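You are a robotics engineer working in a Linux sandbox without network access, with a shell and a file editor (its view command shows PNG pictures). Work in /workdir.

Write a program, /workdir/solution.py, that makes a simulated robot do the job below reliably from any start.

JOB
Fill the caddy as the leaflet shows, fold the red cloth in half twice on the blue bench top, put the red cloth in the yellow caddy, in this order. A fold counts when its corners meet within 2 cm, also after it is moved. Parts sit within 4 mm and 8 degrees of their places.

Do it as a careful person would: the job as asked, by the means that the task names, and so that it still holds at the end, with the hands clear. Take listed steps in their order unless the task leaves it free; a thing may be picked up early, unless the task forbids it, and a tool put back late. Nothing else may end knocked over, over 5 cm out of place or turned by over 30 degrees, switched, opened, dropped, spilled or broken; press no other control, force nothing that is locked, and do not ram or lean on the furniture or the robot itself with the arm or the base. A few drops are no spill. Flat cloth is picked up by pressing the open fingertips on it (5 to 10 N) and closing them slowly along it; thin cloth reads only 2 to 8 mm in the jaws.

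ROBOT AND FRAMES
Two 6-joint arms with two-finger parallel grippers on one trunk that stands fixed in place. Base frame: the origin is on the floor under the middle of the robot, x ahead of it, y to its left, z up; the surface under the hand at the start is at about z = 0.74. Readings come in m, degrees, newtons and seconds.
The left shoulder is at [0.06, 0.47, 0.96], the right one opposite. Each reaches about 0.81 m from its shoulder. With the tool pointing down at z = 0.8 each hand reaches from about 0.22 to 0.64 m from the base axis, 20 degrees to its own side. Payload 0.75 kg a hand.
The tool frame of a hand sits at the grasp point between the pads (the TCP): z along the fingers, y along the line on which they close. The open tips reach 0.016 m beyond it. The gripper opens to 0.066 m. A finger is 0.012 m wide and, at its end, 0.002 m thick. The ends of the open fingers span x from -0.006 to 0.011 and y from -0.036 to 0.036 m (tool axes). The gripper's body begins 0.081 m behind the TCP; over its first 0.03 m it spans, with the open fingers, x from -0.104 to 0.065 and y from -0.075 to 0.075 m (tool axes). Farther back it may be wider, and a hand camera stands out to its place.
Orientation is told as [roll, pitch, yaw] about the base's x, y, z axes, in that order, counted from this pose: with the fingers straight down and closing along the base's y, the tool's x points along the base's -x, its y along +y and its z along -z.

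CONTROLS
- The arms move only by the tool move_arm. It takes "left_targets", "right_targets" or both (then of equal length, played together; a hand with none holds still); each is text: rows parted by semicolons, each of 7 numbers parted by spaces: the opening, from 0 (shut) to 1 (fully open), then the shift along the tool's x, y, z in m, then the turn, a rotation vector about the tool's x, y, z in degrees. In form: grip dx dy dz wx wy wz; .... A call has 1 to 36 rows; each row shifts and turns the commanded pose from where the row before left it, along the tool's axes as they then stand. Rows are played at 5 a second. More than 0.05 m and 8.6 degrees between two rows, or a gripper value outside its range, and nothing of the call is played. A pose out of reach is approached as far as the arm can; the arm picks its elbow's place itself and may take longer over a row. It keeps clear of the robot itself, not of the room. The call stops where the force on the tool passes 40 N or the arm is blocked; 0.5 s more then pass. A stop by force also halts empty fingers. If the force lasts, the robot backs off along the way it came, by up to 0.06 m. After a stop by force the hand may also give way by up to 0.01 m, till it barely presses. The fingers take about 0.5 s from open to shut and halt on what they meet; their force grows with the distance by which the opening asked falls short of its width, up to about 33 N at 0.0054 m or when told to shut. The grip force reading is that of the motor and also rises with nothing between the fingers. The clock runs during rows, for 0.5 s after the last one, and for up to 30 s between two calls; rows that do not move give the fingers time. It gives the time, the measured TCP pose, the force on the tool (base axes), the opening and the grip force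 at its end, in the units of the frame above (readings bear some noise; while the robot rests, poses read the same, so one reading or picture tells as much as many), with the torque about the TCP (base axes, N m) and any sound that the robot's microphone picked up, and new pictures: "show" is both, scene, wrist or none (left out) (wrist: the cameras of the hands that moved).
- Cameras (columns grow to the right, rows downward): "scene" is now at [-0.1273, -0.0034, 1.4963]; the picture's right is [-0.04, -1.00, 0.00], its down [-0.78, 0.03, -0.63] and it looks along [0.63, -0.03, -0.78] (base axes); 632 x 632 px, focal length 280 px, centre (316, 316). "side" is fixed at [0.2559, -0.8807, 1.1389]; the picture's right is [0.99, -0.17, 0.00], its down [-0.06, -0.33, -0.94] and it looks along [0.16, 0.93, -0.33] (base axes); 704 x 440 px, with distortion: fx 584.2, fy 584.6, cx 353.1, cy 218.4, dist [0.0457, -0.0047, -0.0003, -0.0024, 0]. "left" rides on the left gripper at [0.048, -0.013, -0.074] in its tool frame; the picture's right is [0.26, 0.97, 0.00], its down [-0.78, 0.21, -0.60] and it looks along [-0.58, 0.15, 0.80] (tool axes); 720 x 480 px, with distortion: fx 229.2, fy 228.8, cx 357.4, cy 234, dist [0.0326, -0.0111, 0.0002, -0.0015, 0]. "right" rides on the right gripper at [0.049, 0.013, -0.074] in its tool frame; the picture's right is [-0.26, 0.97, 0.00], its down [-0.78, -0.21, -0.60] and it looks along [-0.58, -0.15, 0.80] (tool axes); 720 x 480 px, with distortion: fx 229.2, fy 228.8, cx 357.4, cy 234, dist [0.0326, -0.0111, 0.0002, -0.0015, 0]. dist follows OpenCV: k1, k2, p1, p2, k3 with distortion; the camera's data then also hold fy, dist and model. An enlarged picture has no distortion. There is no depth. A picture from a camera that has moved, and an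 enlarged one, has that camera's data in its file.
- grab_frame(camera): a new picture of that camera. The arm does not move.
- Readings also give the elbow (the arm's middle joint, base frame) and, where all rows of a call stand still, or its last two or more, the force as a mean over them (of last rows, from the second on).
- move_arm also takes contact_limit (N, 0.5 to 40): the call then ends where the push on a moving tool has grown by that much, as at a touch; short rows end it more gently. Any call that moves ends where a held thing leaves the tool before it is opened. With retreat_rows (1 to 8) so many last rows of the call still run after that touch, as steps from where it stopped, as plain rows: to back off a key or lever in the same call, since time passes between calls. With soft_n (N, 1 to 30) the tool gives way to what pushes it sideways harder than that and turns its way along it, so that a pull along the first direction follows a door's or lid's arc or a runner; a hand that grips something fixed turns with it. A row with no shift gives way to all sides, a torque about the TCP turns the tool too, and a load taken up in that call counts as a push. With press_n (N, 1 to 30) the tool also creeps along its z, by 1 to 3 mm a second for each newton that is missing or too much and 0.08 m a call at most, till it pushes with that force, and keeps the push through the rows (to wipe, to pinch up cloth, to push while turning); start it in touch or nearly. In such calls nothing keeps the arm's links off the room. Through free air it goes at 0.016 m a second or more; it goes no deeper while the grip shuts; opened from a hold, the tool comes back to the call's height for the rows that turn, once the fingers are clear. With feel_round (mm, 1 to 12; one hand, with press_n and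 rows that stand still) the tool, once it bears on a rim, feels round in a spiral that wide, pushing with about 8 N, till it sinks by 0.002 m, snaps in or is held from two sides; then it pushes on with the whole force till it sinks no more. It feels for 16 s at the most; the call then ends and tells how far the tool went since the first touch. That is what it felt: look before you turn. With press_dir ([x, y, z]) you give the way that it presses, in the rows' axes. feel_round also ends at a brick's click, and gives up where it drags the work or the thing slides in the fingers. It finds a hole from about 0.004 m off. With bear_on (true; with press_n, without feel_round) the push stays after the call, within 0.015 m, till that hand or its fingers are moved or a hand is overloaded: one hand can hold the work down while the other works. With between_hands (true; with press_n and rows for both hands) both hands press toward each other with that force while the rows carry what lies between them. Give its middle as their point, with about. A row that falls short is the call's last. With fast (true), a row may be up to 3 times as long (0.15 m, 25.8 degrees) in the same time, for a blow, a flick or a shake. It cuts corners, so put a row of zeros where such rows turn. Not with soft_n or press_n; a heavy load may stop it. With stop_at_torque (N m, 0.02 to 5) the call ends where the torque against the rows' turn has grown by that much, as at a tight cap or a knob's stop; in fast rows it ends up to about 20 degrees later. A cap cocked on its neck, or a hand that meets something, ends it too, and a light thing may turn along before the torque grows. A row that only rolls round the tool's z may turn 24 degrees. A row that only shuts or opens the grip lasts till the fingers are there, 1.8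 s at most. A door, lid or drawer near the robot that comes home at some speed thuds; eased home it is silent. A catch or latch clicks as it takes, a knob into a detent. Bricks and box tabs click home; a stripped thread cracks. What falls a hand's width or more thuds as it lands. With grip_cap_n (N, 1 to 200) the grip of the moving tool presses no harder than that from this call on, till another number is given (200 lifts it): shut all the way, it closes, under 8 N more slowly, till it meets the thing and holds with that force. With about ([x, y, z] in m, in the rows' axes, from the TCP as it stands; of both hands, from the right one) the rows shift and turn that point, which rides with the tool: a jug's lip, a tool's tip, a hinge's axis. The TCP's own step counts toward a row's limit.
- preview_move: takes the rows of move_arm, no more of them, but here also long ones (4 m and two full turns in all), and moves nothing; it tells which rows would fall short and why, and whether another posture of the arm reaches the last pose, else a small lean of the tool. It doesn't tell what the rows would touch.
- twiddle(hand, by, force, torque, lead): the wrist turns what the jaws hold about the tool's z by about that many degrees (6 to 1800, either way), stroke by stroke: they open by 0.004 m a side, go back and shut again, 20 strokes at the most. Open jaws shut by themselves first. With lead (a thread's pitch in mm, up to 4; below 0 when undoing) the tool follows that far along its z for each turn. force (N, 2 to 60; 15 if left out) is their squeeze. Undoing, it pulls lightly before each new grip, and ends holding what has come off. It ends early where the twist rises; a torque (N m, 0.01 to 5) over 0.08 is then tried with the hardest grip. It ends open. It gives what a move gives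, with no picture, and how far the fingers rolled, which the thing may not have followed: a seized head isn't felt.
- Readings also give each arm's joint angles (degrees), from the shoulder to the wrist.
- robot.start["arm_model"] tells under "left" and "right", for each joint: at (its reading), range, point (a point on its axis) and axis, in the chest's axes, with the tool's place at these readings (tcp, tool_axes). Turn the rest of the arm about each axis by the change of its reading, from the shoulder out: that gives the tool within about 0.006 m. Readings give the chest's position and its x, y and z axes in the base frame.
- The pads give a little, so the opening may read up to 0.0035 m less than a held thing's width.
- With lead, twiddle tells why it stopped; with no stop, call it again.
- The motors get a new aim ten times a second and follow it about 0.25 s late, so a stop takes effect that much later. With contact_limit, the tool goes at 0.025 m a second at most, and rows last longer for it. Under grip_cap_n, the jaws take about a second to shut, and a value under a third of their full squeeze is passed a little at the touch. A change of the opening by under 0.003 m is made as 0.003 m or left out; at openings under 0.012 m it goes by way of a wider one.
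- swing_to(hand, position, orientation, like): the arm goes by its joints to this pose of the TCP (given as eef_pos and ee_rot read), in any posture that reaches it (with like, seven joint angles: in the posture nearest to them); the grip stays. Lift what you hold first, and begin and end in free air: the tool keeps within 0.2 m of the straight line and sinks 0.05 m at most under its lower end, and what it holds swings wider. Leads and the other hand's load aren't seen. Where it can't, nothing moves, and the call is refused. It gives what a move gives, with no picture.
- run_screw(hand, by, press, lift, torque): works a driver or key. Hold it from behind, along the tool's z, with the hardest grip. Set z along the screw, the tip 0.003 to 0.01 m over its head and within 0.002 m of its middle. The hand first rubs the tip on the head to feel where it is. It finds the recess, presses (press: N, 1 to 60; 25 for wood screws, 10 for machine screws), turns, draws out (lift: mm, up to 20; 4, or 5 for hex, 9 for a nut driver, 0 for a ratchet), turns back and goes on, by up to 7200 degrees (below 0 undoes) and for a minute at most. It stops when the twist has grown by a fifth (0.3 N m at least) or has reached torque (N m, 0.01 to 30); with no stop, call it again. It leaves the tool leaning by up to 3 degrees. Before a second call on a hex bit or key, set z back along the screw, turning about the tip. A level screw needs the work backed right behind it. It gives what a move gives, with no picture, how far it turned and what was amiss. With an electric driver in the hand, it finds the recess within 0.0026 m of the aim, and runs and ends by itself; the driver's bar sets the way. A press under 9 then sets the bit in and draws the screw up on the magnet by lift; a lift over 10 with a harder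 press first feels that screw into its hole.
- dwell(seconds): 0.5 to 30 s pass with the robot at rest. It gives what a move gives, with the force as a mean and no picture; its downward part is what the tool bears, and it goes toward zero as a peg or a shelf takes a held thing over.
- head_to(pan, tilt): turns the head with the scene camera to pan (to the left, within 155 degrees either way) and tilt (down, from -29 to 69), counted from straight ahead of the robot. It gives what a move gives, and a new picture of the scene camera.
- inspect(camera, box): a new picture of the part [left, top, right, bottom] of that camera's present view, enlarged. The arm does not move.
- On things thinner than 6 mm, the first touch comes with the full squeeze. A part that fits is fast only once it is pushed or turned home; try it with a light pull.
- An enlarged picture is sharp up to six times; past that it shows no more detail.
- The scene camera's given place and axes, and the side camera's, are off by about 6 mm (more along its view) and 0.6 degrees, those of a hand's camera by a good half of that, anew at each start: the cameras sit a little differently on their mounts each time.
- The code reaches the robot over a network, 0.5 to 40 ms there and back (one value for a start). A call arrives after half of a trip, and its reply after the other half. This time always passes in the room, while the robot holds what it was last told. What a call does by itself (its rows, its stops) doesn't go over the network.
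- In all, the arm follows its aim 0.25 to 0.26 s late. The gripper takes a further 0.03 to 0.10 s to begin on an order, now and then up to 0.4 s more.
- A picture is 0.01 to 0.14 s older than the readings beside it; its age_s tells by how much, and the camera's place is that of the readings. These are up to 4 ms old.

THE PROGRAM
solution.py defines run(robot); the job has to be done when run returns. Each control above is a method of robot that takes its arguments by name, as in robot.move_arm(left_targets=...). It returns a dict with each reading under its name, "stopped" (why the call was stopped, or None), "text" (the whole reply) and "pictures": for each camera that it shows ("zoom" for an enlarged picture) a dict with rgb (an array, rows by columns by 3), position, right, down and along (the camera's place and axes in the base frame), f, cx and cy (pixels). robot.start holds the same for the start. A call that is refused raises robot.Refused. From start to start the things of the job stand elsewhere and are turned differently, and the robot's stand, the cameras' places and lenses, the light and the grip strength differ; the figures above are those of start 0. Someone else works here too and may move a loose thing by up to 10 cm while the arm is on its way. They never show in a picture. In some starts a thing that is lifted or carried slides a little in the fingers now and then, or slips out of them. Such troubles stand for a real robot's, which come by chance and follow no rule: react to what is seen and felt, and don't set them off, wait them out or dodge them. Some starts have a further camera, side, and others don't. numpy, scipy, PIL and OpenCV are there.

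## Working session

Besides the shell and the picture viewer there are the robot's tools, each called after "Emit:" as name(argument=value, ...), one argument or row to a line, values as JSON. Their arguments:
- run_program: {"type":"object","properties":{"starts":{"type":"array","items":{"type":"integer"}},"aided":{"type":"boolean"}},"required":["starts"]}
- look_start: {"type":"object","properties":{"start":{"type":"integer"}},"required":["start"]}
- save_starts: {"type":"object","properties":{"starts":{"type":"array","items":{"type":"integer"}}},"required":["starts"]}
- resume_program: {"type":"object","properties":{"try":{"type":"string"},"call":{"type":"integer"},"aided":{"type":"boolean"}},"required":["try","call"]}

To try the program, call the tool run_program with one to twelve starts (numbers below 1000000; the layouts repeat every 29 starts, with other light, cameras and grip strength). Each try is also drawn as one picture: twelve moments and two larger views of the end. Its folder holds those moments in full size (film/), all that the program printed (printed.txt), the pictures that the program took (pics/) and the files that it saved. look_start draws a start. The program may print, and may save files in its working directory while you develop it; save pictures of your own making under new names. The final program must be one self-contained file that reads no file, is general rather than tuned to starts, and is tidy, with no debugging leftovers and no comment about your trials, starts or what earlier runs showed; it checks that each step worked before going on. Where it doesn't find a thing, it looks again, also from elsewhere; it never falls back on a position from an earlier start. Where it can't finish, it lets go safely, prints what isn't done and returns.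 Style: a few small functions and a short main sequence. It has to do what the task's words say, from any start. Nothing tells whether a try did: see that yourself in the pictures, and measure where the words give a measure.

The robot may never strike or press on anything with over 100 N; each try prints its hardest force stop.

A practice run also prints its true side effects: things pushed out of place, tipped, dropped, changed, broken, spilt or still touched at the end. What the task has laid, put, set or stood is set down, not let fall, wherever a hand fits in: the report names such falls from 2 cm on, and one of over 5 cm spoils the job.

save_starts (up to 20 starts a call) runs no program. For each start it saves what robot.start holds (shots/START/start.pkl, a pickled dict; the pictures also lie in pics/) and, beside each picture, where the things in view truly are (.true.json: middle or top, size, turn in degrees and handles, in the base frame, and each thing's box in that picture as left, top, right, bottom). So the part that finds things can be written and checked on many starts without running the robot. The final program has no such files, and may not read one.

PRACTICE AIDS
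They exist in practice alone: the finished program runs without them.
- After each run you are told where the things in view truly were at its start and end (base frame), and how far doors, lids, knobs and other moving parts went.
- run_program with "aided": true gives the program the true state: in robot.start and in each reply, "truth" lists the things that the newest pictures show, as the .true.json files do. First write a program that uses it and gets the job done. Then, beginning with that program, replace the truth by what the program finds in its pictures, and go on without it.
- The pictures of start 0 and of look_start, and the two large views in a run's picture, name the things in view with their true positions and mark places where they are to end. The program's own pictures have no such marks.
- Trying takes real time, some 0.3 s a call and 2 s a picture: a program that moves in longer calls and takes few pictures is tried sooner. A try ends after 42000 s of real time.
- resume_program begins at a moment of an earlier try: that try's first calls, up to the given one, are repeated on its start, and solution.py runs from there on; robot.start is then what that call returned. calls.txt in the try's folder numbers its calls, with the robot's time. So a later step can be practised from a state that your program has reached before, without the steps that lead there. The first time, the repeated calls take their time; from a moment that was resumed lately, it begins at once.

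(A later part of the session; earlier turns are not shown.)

Emit:
run_program(
  starts=[279,271,276,275,251,213,177,159,264,269,272,267],
  aided=true,
)

```text
start 279: the program ran to its end; ended at 228 s after 227 calls; force stops 0; side effects: none; picture: runs/143_start279/film.png
truly, at the start (base frame, m): red capped bottle middle [0.262, -0.442, 0.782], turned -156.0 degrees; green capped bottle middle [0.267, -0.274, 0.782], turned 77.0 degrees; blue capped bottle middle [0.276, -0.057, 0.782], turned 17.0 degrees; purple capped bottle middle [0.418, -0.019, 0.782], turned -122.0 degrees; small spirit bottle middle [0.265, -0.355, 0.785], turned -49.0 degrees; thermometer case middle [0.607, 0.036, 0.807], turned -89.0 degrees; black labelling marker middle [0.605, 0.084, 0.807], turned -89.0 degrees; red cloth middle [0.407, 0.264, 0.741], its own corners [[0.26, 0.468, 0.741], [0.247, 0.086, 0.742], [0.545, 0.067, 0.741], [0.558, 0.448, 0.741]], 100% lying open; blue bench top top [0.56, 0.105, 0.74], turned -90.0 degrees; yellow caddy top [0.531, -0.277, 0.745], turned 139.0 degrees; yellow caddy middle [0.51, -0.259, 0.757], turned 139.0 degrees
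truly, at the end (base frame, m): red capped bottle middle [0.262, -0.442, 0.782], turned -156.0 degrees; green capped bottle middle [0.267, -0.274, 0.782], turned 77.0 degrees; blue capped bottle middle [0.276, -0.057, 0.782], turned 17.0 degrees; purple capped bottle middle [0.418, -0.019, 0.782], turned -122.0 degrees; small spirit bottle middle [0.265, -0.355, 0.785], turned -49.0 degrees; thermometer case middle [0.421, -0.086, 0.802], turned -112.0 degrees; black labelling marker middle [0.606, 0.084, 0.808], turned -89.0 degrees; red cloth middle [0.407, 0.264, 0.741], its own corners [[0.26, 0.468, 0.741], [0.247, 0.086, 0.742], [0.545, 0.067, 0.741], [0.558, 0.448, 0.741]], 100% lying open; blue bench top top [0.56, 0.105, 0.74], turned -90.0 degrees; yellow caddy top [0.531, -0.277, 0.745], turned 139.0 degrees; yellow caddy middle [0.51, -0.259, 0.757], turned 139.0 degrees; pen stand middle [0.606, 0.06, 0.755], turned -89.0 degrees; blue cool pack middle [0.31, -0.905, 0.748], turned -6.0 degrees

start 271: the program ran to its end; ended at 216 s after 223 calls; force stops 0; side effects: none; picture: runs/143_start271/film.png
truly, at the start (base frame, m): red capped bottle middle [0.289, -0.432, 0.782], turned -123.0 degrees; green capped bottle middle [0.248, -0.049, 0.782], turned 91.0 degrees; blue capped bottle middle [0.25, -0.113, 0.782], turned 57.0 degrees; purple capped bottle middle [0.268, -0.302, 0.782], turned 114.0 degrees; small spirit bottle middle [0.303, -0.028, 0.785], turned 63.0 degrees; thermometer case middle [0.599, -0.004, 0.807], turned -94.0 degrees; black labelling marker middle [0.602, 0.044, 0.807], turned -94.0 degrees; red cloth middle [0.41, 0.204, 0.741], its own corners [[0.246, 0.395, 0.741], [0.266, 0.012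, 0.742], [0.565, 0.019, 0.741], [0.545, 0.401, 0.741]], 100% lying open; blue bench top top [0.56, 0.105, 0.74], turned -90.0 degrees; yellow caddy top [0.455, -0.172, 0.745], turned -90.0 degrees; yellow caddy middle [0.455, -0.2, 0.757], turned -90.0 degrees; pen stand middle [0.601, 0.02, 0.755], turned -94.0 degrees
truly, at the end (base frame, m): red capped bottle middle [0.289, -0.432, 0.782], turned -123.0 degrees; green capped bottle middle [0.248, -0.049, 0.782], turned 91.0 degrees; blue capped bottle middle [0.25, -0.113, 0.782], turned 57.0 degrees; purple capped bottle middle [0.268, -0.302, 0.782], turned 114.0 degrees; small spirit bottle middle [0.303, -0.028, 0.785], turned 63.0 degrees; thermometer case middle [0.459, -0.113, 0.807], turned -130.0 degrees; black labelling marker middle [0.603, 0.044, 0.807], turned -94.0 degrees; red cloth middle [0.41, 0.204, 0.741], its own corners [[0.246, 0.395, 0.741], [0.266, 0.012, 0.742], [0.565, 0.019, 0.741], [0.545, 0.401, 0.741]], 100% lying open; blue bench top top [0.56, 0.105, 0.74], turned -90.0 degrees; yellow caddy top [0.455, -0.172, 0.745], turned -90.0 degrees; yellow caddy middle [0.455, -0.2, 0.757], turned -90.0 degrees; pen stand middle [0.601, 0.02, 0.755], turned -94.0 degrees; leaflet middle [0.749, 0.185, 0.873], turned -91.0 degrees

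start 276: the program ran to its end; ended at 213 s after 226 calls; force stops 0; side effects: none; picture: runs/143_start276/film.png
truly, at the start (base frame, m): red capped bottle middle [0.269, -0.39, 0.782], turned 78.0 degrees; green capped bottle middle [0.504, -0.156, 0.782], turned 27.0 degrees; blue capped bottle middle [0.258, -0.124, 0.782], turned -127.0 degrees; purple capped bottle middle [0.266, -0.27, 0.782], turned -100.0 degrees; small spirit bottle middle [0.333, -0.142, 0.785], turned -177.0 degrees; thermometer case middle [0.601, -0.099, 0.807], turned -97.0 degrees; black labelling marker middle [0.606, -0.051, 0.807], turned -97.0 degrees; red cloth middle [0.405, 0.165, 0.741], its own corners [[0.226, 0.342, 0.741], [0.277, -0.037, 0.742], [0.574, -0.007, 0.741], [0.524, 0.372, 0.741]], 100% lying open; blue bench top top [0.56, 0.005, 0.74], turned -90.0 degrees; yellow caddy top [0.47, -0.416, 0.745], turned 52.0 degrees; yellow caddy middle [0.487, -0.394, 0.757], turned 52.0 degrees; pen stand middle [0.603, -0.075, 0.755], turned -97.0 degrees
truly, at the end (base frame, m): red capped bottle middle [0.269, -0.39, 0.782], turned 78.0 degrees; green capped bottle middle [0.504, -0.156, 0.782], turned 27.0 degrees; blue capped bottle middle [0.258, -0.124, 0.782], turned -127.0 degrees; purple capped bottle middle [0.266, -0.27, 0.782], turned -100.0 degrees; small spirit bottle middle [0.333, -0.142, 0.785], turned -177.0 degrees; thermometer case middle [0.601, -0.099, 0.807], turned -96.0 degrees; black labelling marker middle [0.453, -0.125, 0.802], turned -97.0 degrees; red cloth middle [0.405, 0.165, 0.741], its own corners [[0.226, 0.342, 0.741], [0.277, -0.037, 0.742], [0.574, -0.007, 0.741], [0.524, 0.372, 0.741]],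 100% lying open; blue bench top top [0.56, 0.005, 0.74], turned -90.0 degrees; yellow caddy top [0.47, -0.416, 0.745], turned 52.0 degrees; pen stand middle [0.603, -0.075, 0.755], turned -97.0 degrees; yellow caddy middle [0.487, -0.394, 0.757], turned 52.0 degrees; leaflet middle [0.771, 0.074, 0.873], turned -85.0 degrees

start 275: the program ran to its end; ended at 214 s after 228 calls; force stops 0; side effects: none; picture: runs/143_start275/film.png
truly, at the start (base frame, m): red capped bottle middle [0.285, -0.339, 0.782], turned -99.0 degrees; green capped bottle middle [0.22, -0.378, 0.782], turned 176.0 degrees; blue capped bottle middle [0.285, -0.238, 0.782], turned -159.0 degrees; purple capped bottle middle [0.408, -0.484, 0.782], turned 85.0 degrees; small spirit bottle middle [0.252, -0.16, 0.785], turned 67.0 degrees; thermometer case middle [0.606, -0.09, 0.807], turned -92.0 degrees; black labelling marker middle [0.608, -0.042, 0.807], turned -92.0 degrees; red cloth middle [0.387, 0.146, 0.741], its own corners [[0.242, 0.352, 0.741], [0.225, -0.03, 0.742], [0.523, -0.053, 0.741], [0.54, 0.328, 0.741]], 100% lying open; blue bench top top [0.56, 0.005, 0.74], turned -90.0 degrees; yellow caddy top [0.455, -0.272, 0.745], turned -90.0 degrees; yellow caddy middle [0.455, -0.3, 0.757], turned -90.0 degrees; pen stand middle [0.607, -0.066, 0.755], turned -92.0 degrees; leaflet middle [0.76, 0.035, 0.873], turned -87.0 degrees
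truly, at the end (base frame, m): red capped bottle middle [0.285, -0.339, 0.782], turned -99.0 degrees; green capped bottle middle [0.22, -0.378, 0.782], turned 176.0 degrees; blue capped bottle middle [0.285, -0.238, 0.782], turned -159.0 degrees; purple capped bottle middle [0.408, -0.484, 0.782], turned 85.0 degrees; small spirit bottle middle [0.252, -0.16, 0.785], turned 67.0 degrees; thermometer case middle [0.606, -0.091, 0.807], turned -92.0 degrees; black labelling marker middle [0.537, -0.212, 0.808], turned -98.0 degrees; red cloth middle [0.387, 0.146, 0.741], its own corners [[0.242, 0.352, 0.741], [0.225, -0.03, 0.742], [0.523, -0.053, 0.741], [0.54, 0.328, 0.741]], 100% lying open; blue bench top top [0.56, 0.005, 0.74], turned -90.0 degrees; yellow caddy top [0.455, -0.272, 0.745], turned -90.0 degrees; yellow caddy middle [0.455, -0.3, 0.757], turned -90.0 degrees; pen stand middle [0.607, -0.067, 0.755], turned -92.0 degrees; leaflet middle [0.76, 0.035, 0.873], turned -87.0 degrees

start 251: the program ran to its end; ended at 222 s after 228 calls; force stops 0; side effects: none; picture: runs/143_start251/film.png
truly, at the start (base frame, m): red capped bottle middle [0.289, -0.35, 0.782], turned 91.0 degrees; green capped bottle middle [0.371, -0.133, 0.782], turned 115.0 degrees; blue capped bottle middle [0.24, -0.276, 0.782], turned -91.0 degrees; purple capped bottle middle [0.265, -0.432, 0.782], turned -9.0 degrees; small spirit bottle middle [0.232, -0.227, 0.785], turned -100.0 degrees; thermometer case middle [0.604, -0.099, 0.807], turned -100.0 degrees; black labelling marker middle [0.612, -0.052, 0.807], turned -100.0 degrees; red cloth middle [0.418, 0.088, 0.741], its own corners [[0.254, 0.279, 0.741], [0.274, -0.103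, 0.742], [0.573, -0.097, 0.741], [0.553, 0.285, 0.741]], 100% lying open; blue bench top top [0.56, 0.005, 0.74], turned -90.0 degrees; yellow caddy top [0.509, -0.32, 0.745], turned -172.0 degrees; yellow caddy middle [0.481, -0.324, 0.757], turned -172.0 degrees; pen stand middle [0.608, -0.076, 0.755], turned -100.0 degrees
truly, at the end (base frame, m): red capped bottle middle [0.289, -0.35, 0.782], turned 91.0 degrees; green capped bottle middle [0.371, -0.133, 0.782], turned 115.0 degrees; blue capped bottle middle [0.24, -0.276, 0.782], turned -91.0 degrees; purple capped bottle middle [0.265, -0.432, 0.782], turned -9.0 degrees; small spirit bottle middle [0.232, -0.227, 0.785], turned -100.0 degrees; thermometer case middle [0.604, -0.1, 0.807], turned -100.0 degrees; black labelling marker middle [0.57, -0.311, 0.808], turned -120.0 degrees; red cloth middle [0.418, 0.088, 0.741], its own corners [[0.254, 0.279, 0.741], [0.274, -0.103, 0.742], [0.573, -0.097, 0.741], [0.553, 0.285, 0.741]], 100% lying open; blue bench top top [0.56, 0.005, 0.74], turned -90.0 degrees; yellow caddy top [0.509, -0.32, 0.745], turned -172.0 degrees; yellow caddy middle [0.481, -0.324, 0.757], turned -172.0 degrees; pen stand middle [0.608, -0.076, 0.755], turned -100.0 degrees; leaflet middle [0.769, 0.062, 0.873], turned -94.0 degrees

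start 213: the program ran to its end; ended at 213 s after 224 calls; force stops 0; side effects: none; picture: runs/143_start213/film.png
truly, at the start (base frame, m): red capped bottle middle [0.289, -0.432, 0.782], turned -123.0 degrees; green capped bottle middle [0.248, -0.049, 0.782], turned 91.0 degrees; blue capped bottle middle [0.25, -0.113, 0.782], turned 57.0 degrees; purple capped bottle middle [0.268, -0.302, 0.782], turned 114.0 degrees; small spirit bottle middle [0.303, -0.028, 0.785], turned 63.0 degrees; thermometer case middle [0.599, -0.004, 0.807], turned -94.0 degrees; black labelling marker middle [0.602, 0.044, 0.807], turned -94.0 degrees; red cloth middle [0.41, 0.204, 0.741], its own corners [[0.246, 0.395, 0.741], [0.266, 0.012, 0.742], [0.565, 0.019, 0.741], [0.545, 0.401, 0.741]], 100% lying open; blue bench top top [0.56, 0.105, 0.74], turned -90.0 degrees; yellow caddy top [0.455, -0.172, 0.745], turned -90.0 degrees; yellow caddy middle [0.455, -0.2, 0.757], turned -90.0 degrees; pen stand middle [0.601, 0.02, 0.755], turned -94.0 degrees
truly, at the end (base frame, m): red capped bottle middle [0.289, -0.432, 0.782], turned -123.0 degrees; green capped bottle middle [0.248, -0.049, 0.782], turned 91.0 degrees; blue capped bottle middle [0.25, -0.113, 0.782], turned 57.0 degrees; purple capped bottle middle [0.268, -0.302, 0.782], turned 114.0 degrees; small spirit bottle middle [0.303, -0.028, 0.785], turned 63.0 degrees; thermometer case middle [0.455, -0.111, 0.807], turned -123.0 degrees; black labelling marker middle [0.602, 0.044, 0.807], turned -94.0 degrees; red cloth middle [0.41, 0.204, 0.741], its own corners [[0.246, 0.395, 0.741], [0.266, 0.012, 0.742], [0.565, 0.019, 0.741], [0.545, 0.401, 0.741]], 100% lying open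; blue bench top top [0.56, 0.105, 0.74], turned -90.0 degrees; yellow caddy top [0.455, -0.172, 0.745], turned -90.0 degrees; yellow caddy middle [0.455, -0.2, 0.757], turned -90.0 degrees; pen stand middle [0.6, 0.02, 0.755], turned -94.0 degrees; leaflet middle [0.749, 0.185, 0.873], turned -91.0 degrees

start 177: the program ran to its end; ended at 207 s after 212 calls; force stops 0; side effects: none; picture: runs/143_start177/film.png
truly, at the start (base frame, m): red capped bottle middle [0.372, -0.017, 0.782], turned 168.0 degrees; green capped bottle middle [0.303, -0.345, 0.782], turned -119.0 degrees; blue capped bottle middle [0.289, -0.28, 0.782], turned -164.0 degrees; purple capped bottle middle [0.263, -0.203, 0.782], turned 40.0 degrees; small spirit bottle middle [0.327, -0.192, 0.785], turned 102.0 degrees; thermometer case middle [0.637, 0.043, 0.807], turned -56.0 degrees; black labelling marker middle [0.61, 0.083, 0.807], turned -56.0 degrees; red cloth middle [0.385, 0.236, 0.741], its own corners [[0.221, 0.427, 0.741], [0.241, 0.045, 0.742], [0.539, 0.051, 0.741], [0.52, 0.432, 0.741]], 100% lying open; blue bench top top [0.56, 0.105, 0.74], turned -90.0 degrees; yellow caddy top [0.55, -0.272, 0.745], turned 125.0 degrees; pen stand middle [0.624, 0.063, 0.755], turned -56.0 degrees; yellow caddy middle [0.534, -0.249, 0.757], turned 125.0 degrees; leaflet middle [0.785, 0.183, 0.873], turned -90.0 degrees
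truly, at the end (base frame, m): red capped bottle middle [0.372, -0.017, 0.782], turned 168.0 degrees; green capped bottle middle [0.303, -0.345, 0.782], turned -119.0 degrees; blue capped bottle middle [0.289, -0.28, 0.782], turned -164.0 degrees; purple capped bottle middle [0.263, -0.203, 0.782], turned 40.0 degrees; small spirit bottle middle [0.327, -0.192, 0.785], turned 102.0 degrees; thermometer case middle [0.637, 0.043, 0.807], turned -56.0 degrees; black labelling marker middle [0.42, -0.121, 0.767], turned -87.0 degrees; red cloth middle [0.385, 0.236, 0.741], its own corners [[0.221, 0.427, 0.741], [0.241, 0.045, 0.742], [0.539, 0.051, 0.741], [0.52, 0.432, 0.741]], 100% lying open; blue bench top top [0.56, 0.105, 0.74], turned -90.0 degrees; yellow caddy top [0.55, -0.272, 0.745], turned 125.0 degrees; yellow caddy middle [0.534, -0.249, 0.757], turned 125.0 degrees; pen stand middle [0.624, 0.063, 0.755], turned -56.0 degrees; blue cool pack middle [0.31, -0.905, 0.748], turned -6.0 degrees

start 159: the program ran to its end; ended at 217 s after 226 calls; force stops 0; side effects: none; picture: runs/143_start159/film.png
truly, at the start (base frame, m): red capped bottle middle [0.285, -0.339, 0.782], turned -99.0 degrees; green capped bottle middle [0.22, -0.378, 0.782], turned 176.0 degrees; blue capped bottle middle [0.285, -0.238, 0.782], turned -159.0 degrees; purple capped bottle middle [0.408, -0.484, 0.782], turned 85.0 degrees; small spirit bottle middle [0.252, -0.16, 0.785], turned 67.0 degrees; thermometer case middle [0.606, -0.09, 0.807], turned -92.0 degrees; black labelling marker middle [0.608, -0.042, 0.807], turned -92.0 degrees; red cloth middle [0.387, 0.146, 0.741], its own corners [[0.242, 0.352, 0.741], [0.225, -0.031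, 0.742], [0.523, -0.053, 0.741], [0.54, 0.328, 0.741]], 100% lying open; blue bench top top [0.56, 0.005, 0.74], turned -90.0 degrees; yellow caddy top [0.455, -0.272, 0.745], turned -90.0 degrees; yellow caddy middle [0.455, -0.3, 0.757], turned -90.0 degrees; pen stand middle [0.607, -0.066, 0.755], turned -92.0 degrees; leaflet middle [0.76, 0.035, 0.873], turned -87.0 degrees
truly, at the end (base frame, m): red capped bottle middle [0.285, -0.339, 0.782], turned -99.0 degrees; green capped bottle middle [0.22, -0.378, 0.782], turned 176.0 degrees; blue capped bottle middle [0.285, -0.238, 0.782], turned -159.0 degrees; purple capped bottle middle [0.408, -0.484, 0.782], turned 85.0 degrees; small spirit bottle middle [0.252, -0.16, 0.785], turned 67.0 degrees; thermometer case middle [0.606, -0.09, 0.807], turned -92.0 degrees; black labelling marker middle [0.535, -0.211, 0.808], turned -95.0 degrees; red cloth middle [0.387, 0.146, 0.741], its own corners [[0.242, 0.352, 0.741], [0.225, -0.031, 0.742], [0.523, -0.053, 0.741], [0.54, 0.328, 0.741]], 100% lying open; blue bench top top [0.56, 0.005, 0.74], turned -90.0 degrees; yellow caddy top [0.455, -0.272, 0.745], turned -90.0 degrees; yellow caddy middle [0.455, -0.3, 0.757], turned -90.0 degrees; pen stand middle [0.607, -0.066, 0.755], turned -92.0 degrees; leaflet middle [0.76, 0.035, 0.873], turned -87.0 degrees

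start 264: the program ran to its end; ended at 206 s after 212 calls; force stops 0; side effects: none; picture: runs/143_start264/film.png
truly, at the start (base frame, m): red capped bottle middle [0.372, -0.017, 0.782], turned 168.0 degrees; green capped bottle middle [0.303, -0.345, 0.782], turned -119.0 degrees; blue capped bottle middle [0.289, -0.28, 0.782], turned -164.0 degrees; purple capped bottle middle [0.263, -0.203, 0.782], turned 40.0 degrees; small spirit bottle middle [0.327, -0.192, 0.785], turned 102.0 degrees; thermometer case middle [0.637, 0.043, 0.807], turned -56.0 degrees; black labelling marker middle [0.61, 0.083, 0.807], turned -56.0 degrees; red cloth middle [0.385, 0.236, 0.741], its own corners [[0.221, 0.427, 0.741], [0.241, 0.045, 0.742], [0.539, 0.051, 0.741], [0.52, 0.432, 0.741]], 100% lying open; blue bench top top [0.56, 0.105, 0.74], turned -90.0 degrees; yellow caddy top [0.55, -0.272, 0.745], turned 125.0 degrees; yellow caddy middle [0.534, -0.249, 0.757], turned 125.0 degrees; pen stand middle [0.624, 0.063, 0.755], turned -56.0 degrees
truly, at the end (base frame, m): red capped bottle middle [0.372, -0.017, 0.782], turned 168.0 degrees; green capped bottle middle [0.303, -0.345, 0.782], turned -119.0 degrees; blue capped bottle middle [0.289, -0.28, 0.782], turned -164.0 degrees; purple capped bottle middle [0.263, -0.203, 0.782], turned 40.0 degrees; small spirit bottle middle [0.327, -0.192, 0.785], turned 102.0 degrees; thermometer case middle [0.637, 0.043, 0.807], turned -56.0 degrees; black labelling marker middle [0.421, -0.12, 0.767], turned -87.0 degrees; red cloth middle [0.385, 0.236, 0.741], its own corners [[0.221, 0.427, 0.741], [0.241, 0.045, 0.742], [0.539, 0.051, 0.741], [0.52, 0.432, 0.741]], 100% lying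 open; blue bench top top [0.56, 0.105, 0.74], turned -90.0 degrees; yellow caddy top [0.55, -0.272, 0.745], turned 125.0 degrees; yellow caddy middle [0.534, -0.249, 0.757], turned 125.0 degrees; pen stand middle [0.624, 0.063, 0.755], turned -56.0 degrees; blue cool pack middle [0.31, -0.905, 0.748], turned -6.0 degrees

start 269: the program ran to its end; ended at 221 s after 231 calls; force stops 0; side effects: none; picture: runs/143_start269/film.png
truly, at the start (base frame, m): red capped bottle middle [0.301, -0.214, 0.782], turned -134.0 degrees; green capped bottle middle [0.348, 0.022, 0.782], turned -23.0 degrees; blue capped bottle middle [0.331, -0.366, 0.782], turned 43.0 degrees; purple capped bottle middle [0.292, -0.295, 0.782], turned -166.0 degrees; small spirit bottle middle [0.321, -0.09, 0.785], turned 96.0 degrees; thermometer case middle [0.649, 0.074, 0.807], turned -92.0 degrees; black labelling marker middle [0.65, 0.122, 0.807], turned -92.0 degrees; red cloth middle [0.459, 0.298, 0.741], its own corners [[0.291, 0.485, 0.741], [0.32, 0.103, 0.742], [0.618, 0.117, 0.741], [0.589, 0.498, 0.741]], 100% lying open; blue bench top top [0.61, 0.155, 0.74], turned -90.0 degrees; yellow caddy top [0.575, -0.189, 0.745], turned -130.0 degrees; yellow caddy middle [0.557, -0.21, 0.757], turned -130.0 degrees; pen stand middle [0.65, 0.098, 0.755], turned -92.0 degrees
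truly, at the end (base frame, m): red capped bottle middle [0.301, -0.214, 0.782], turned -134.0 degrees; green capped bottle middle [0.348, 0.022, 0.782], turned -23.0 degrees; blue capped bottle middle [0.331, -0.366, 0.782], turned 43.0 degrees; purple capped bottle middle [0.292, -0.295, 0.782], turned -166.0 degrees; small spirit bottle middle [0.321, -0.09, 0.785], turned 96.0 degrees; thermometer case middle [0.33, -0.139, 0.802], turned -129.0 degrees; black labelling marker middle [0.65, 0.122, 0.807], turned -92.0 degrees; red cloth middle [0.459, 0.298, 0.741], its own corners [[0.291, 0.485, 0.741], [0.32, 0.103, 0.742], [0.618, 0.117, 0.741], [0.589, 0.498, 0.741]], 100% lying open; blue bench top top [0.61, 0.155, 0.74], turned -90.0 degrees; yellow caddy top [0.575, -0.189, 0.745], turned -130.0 degrees; yellow caddy middle [0.557, -0.21, 0.757], turned -130.0 degrees; blue cool pack middle [0.36, -0.855, 0.748], turned -6.0 degrees; pen stand middle [0.649, 0.098, 0.755], turned -92.0 degrees

start 272: the program ran to its end; ended at 225 s after 228 calls; force stops 0; side effects: none; picture: runs/143_start272/film.png
truly, at the start (base frame, m): red capped bottle middle [0.441, -0.057, 0.782], turned 107.0 degrees; green capped bottle middle [0.527, -0.088, 0.782], turned 82.0 degrees; blue capped bottle middle [0.258, -0.264, 0.782], turned -56.0 degrees; purple capped bottle middle [0.278, -0.095, 0.782], turned -170.0 degrees; small spirit bottle middle [0.366, -0.072, 0.785], turned -2.0 degrees; thermometer case middle [0.599, -0.009, 0.807], turned -98.0 degrees; black labelling marker middle [0.605, 0.039, 0.807], turned -98.0 degrees; red cloth middle [0.384, 0.208, 0.741], its own corners [[0.218, 0.397, 0.741], [0.242, 0.015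, 0.742], [0.54, 0.025, 0.741], [0.517, 0.406, 0.741]], 100% lying open; blue bench top top [0.56, 0.105, 0.74], turned -90.0 degrees; yellow caddy top [0.48, -0.325, 0.745], turned 110.0 degrees; yellow caddy middle [0.471, -0.299, 0.757], turned 110.0 degrees; pen stand middle [0.602, 0.015, 0.755], turned -98.0 degrees; leaflet middle [0.757, 0.182, 0.873], turned -92.0 degrees
truly, at the end (base frame, m): red capped bottle middle [0.441, -0.057, 0.782], turned 107.0 degrees; green capped bottle middle [0.527, -0.088, 0.782], turned 82.0 degrees; blue capped bottle middle [0.258, -0.264, 0.782], turned -56.0 degrees; purple capped bottle middle [0.278, -0.095, 0.782], turned -170.0 degrees; small spirit bottle middle [0.366, -0.072, 0.785], turned -2.0 degrees; thermometer case middle [0.599, -0.008, 0.807], turned -98.0 degrees; black labelling marker middle [0.379, -0.121, 0.803], turned -116.0 degrees; red cloth middle [0.384, 0.208, 0.741], its own corners [[0.218, 0.397, 0.741], [0.242, 0.015, 0.742], [0.54, 0.025, 0.741], [0.517, 0.406, 0.741]], 100% lying open; blue bench top top [0.56, 0.105, 0.74], turned -90.0 degrees; yellow caddy top [0.48, -0.325, 0.745], turned 110.0 degrees; yellow caddy middle [0.471, -0.299, 0.757], turned 110.0 degrees; pen stand middle [0.602, 0.015, 0.755], turned -98.0 degrees; blue cool pack middle [0.31, -0.905, 0.748], turned -6.0 degrees

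start 267: the program ran to its end; ended at 213 s after 226 calls; force stops 0; side effects: none; picture: runs/143_start267/film.png
truly, at the start (base frame, m): red capped bottle middle [0.347, -0.332, 0.782], turned 48.0 degrees; green capped bottle middle [0.399, -0.254, 0.782], turned -22.0 degrees; blue capped bottle middle [0.354, -0.482, 0.782], turned -89.0 degrees; purple capped bottle middle [0.318, -0.593, 0.782], turned -29.0 degrees; small spirit bottle middle [0.311, -0.209, 0.785], turned -120.0 degrees; thermometer case middle [0.661, -0.174, 0.807], turned -106.0 degrees; black labelling marker middle [0.674, -0.128, 0.807], turned -106.0 degrees; red cloth middle [0.455, 0.02, 0.741], its own corners [[0.285, 0.205, 0.741], [0.318, -0.176, 0.742], [0.616, -0.159, 0.741], [0.583, 0.221, 0.741]], 100% lying open; blue bench top top [0.61, -0.095, 0.74], turned -90.0 degrees; yellow caddy top [0.574, -0.518, 0.745], turned 119.0 degrees; yellow caddy middle [0.56, -0.494, 0.757], turned 119.0 degrees
truly, at the end (base frame, m): red capped bottle middle [0.347, -0.332, 0.782], turned 48.0 degrees; green capped bottle middle [0.399, -0.254, 0.782], turned -22.0 degrees; blue capped bottle middle [0.354, -0.482, 0.782], turned -89.0 degrees; purple capped bottle middle [0.318, -0.593, 0.782], turned -29.0 degrees; small spirit bottle middle [0.311, -0.209, 0.785], turned -120.0 degrees; thermometer case middle [0.531, -0.232, 0.802], turned -97.0 degrees; black labelling marker middle [0.673, -0.128, 0.807], turned -106.0 degrees; red cloth middle [0.455, 0.02, 0.741], its own corners [[0.285, 0.205, 0.741], [0.318, -0.176, 0.742], [0.616, -0.159, 0.741], [0.583, 0.221, 0.741]], 100% lying open; blue bench top top [0.61, -0.095, 0.74],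 turned -90.0 degrees; yellow caddy top [0.574, -0.518, 0.745], turned 119.0 degrees; pen stand middle [0.667, -0.151, 0.755], turned -106.0 degrees; yellow caddy middle [0.56, -0.494, 0.757], turned 119.0 degrees; leaflet middle [0.856, 0.007, 0.873], turned -91.0 degrees
```

```bash
cd /workdir && grep -E "^plan|Troub" runs/143_*/log.txt | cut -c1-150; grep -h "^VAR" runs/143_*/log.txt | sort -s -k2,2 | awk '{v=$2; s[v]=s[v]" "$3$4":"$6"/"$9"/"$13">"$15$16$17$18; n[v]++; t[v]+=$13; w[v]+=($15+$16+$17+$18)/4} END{for(v in s) print v,n[v],t[v]/n[v],w[v]/n[v],s[v]}'
```

```text
runs/143_start159/log.txt:plan 14 right [ 0.527 -0.203  0.745] [38. 30.]
runs/143_start177/log.txt:plan 3 left [ 0.4  -0.08  0.74] [ 32. 300.]
runs/143_start177/log.txt:    raise Trouble(f"the {part.name} is no longer there")
runs/143_start177/log.txt:<run_path>.Trouble: the marker is no longer there
runs/143_start213/log.txt:plan 10 right [ 0.462 -0.116  0.745] [44.  0.]
runs/143_start251/log.txt:plan 19 right [ 0.57  -0.3    0.745] [38. 20.]
runs/143_start264/log.txt:plan 3 left [ 0.4  -0.08  0.74] [ 32. 300.]
runs/143_start264/log.txt:    raise Trouble(f"the fingers missed the {part.name}")
runs/143_start264/log.txt:<run_path>.Trouble: the fingers missed the marker
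runs/143_start267/log.txt:plan 6 right [ 0.54 -0.24  0.74] [32. 30.]
runs/143_start269/log.txt:plan 8 left [ 0.34 -0.14  0.74] [ 42. 290.]
runs/143_start271/log.txt:plan 10 right [ 0.461 -0.11   0.745] [44.  0.]
runs/143_start272/log.txt:plan 11 left [ 0.38 -0.12  0.74] [ 38. 300.]
runs/143_start275/log.txt:plan 14 right [ 0.526 -0.216  0.745] [34. 30.]
runs/143_start276/log.txt:plan 15 right [ 0.46 -0.12  0.74] [36. 40.]
runs/143_start279/log.txt:plan 18 left [ 0.42 -0.08  0.74] [ 36. 300.]
0 24 1.08333 0.5  mar:1.6/0/1>1011 mar:1.3/0/2>3211 mal:0.1/0/0>0000 mal:0.1/0/0>0000 thr:2.1/0/0>0000 thr:2.2/0/0>1111 mar:1.3/0/1>0111 mar:1.5/0/1>0110 mal:-0.2/0/2>0000 mal:-0.2/0/2>1221 thr:1.2/0/1>0110 thr:1.1/0/1>0000 thl:0.0/0/1>0000 thl:0.3/0/2>0000 thr:4.0/0/2>0111 thr:3.3/0/1>0000 mal:-2.2/0/1>0111 mal:-0.2/0/1>1011 mar:2.0/0/1>1111 mar:1.6/0/1>0000 mar:1.5/0/1>1100 mar:1.6/0/1>0000 thl:0.3/0/2>1111 thl:0.0/0/1>0110
1 24 1.33333 5.125  mar:1.4/0/1>0000 mar:1.6/0/1>0111 mal:-0.3/0/1>0000 mal:0.4/36/2>70707070 thr:2.0/1/1>0000 thr:2.3/1/1>0000 mar:1.7/0/2>3333 mar:1.4/0/1>2101 mal:-0.3/0/2>1111 mal:-0.4/20/3>27323952 thr:1.3/0/1>0000 thr:1.4/0/1>0000 thl:0.4/0/1>1001 thl:4.2/4/1>1001 thr:3.2/0/1>1111 thr:3.1/0/1>1001 mal:-0.2/0/1>2221 mal:-0.1/0/1>0000 mar:1.7/0/1>2110 mar:1.8/0/1>1100 mar:1.7/0/1>0111 mar:1.7/0/1>1222 thl:0.3/0/2>2211 thl:-0.4/0/3>0000
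2 22 1.13636 0.363636  mar:1.3/0/1>0101 mar:1.7/0/1>1011 mal:0.5/0/1>1101 thr:2.2/0/1>1000 thr:2.0/0/1>0100 mar:1.2/1/1>0000 mar:1.8/0/2>2101 mal:0.1/0/2>2223 thr:1.2/0/1>0010 thr:1.4/0/1>0000 thl:3.1/2/1>1100 thl:0.5/0/1>0000 thr:3.5/0/1>0000 thr:3.1/0/1>0000 mal:3.1/3/1>0000 mal:-0.1/0/1>1101 mar:1.9/1/1>0000 mar:1.6/1/1>1100 mar:1.6/0/1>1000 mar:1.9/0/1>0000 thl:3.4/4/1>0000 thl:0.4/0/2>0000
3 24 1.08333 0.510417  mar:3.0/1/1>1010 mar:3.2/1/1>0000 mal:2.5/2/1>1110 mal:4.6/4/1>0000 thr:3.1/0/0>0000 thr:2.0/0/0>0000 mar:2.9/1/1>0010 mar:2.2/0/0>1101 mal:1.1/1/2>2110 mal:4.1/4/2>3322 thr:1.4/0/1>1110 thr:1.4/0/1>1101 thl:3.7/3/1>0000 thl:0.2/0/2>0110 thr:4.0/1/2>0110 thr:3.6/0/1>0000 mal:2.9/3/1>1110 mal:0.2/0/1>0000 mar:2.4/0/0>1110 mar:2.9/0/1>1101 mar:2.7/1/1>0001 mar:3.0/1/1>1111 thl:1.7/1/2>0000 thl:2.4/2/2>1010
```

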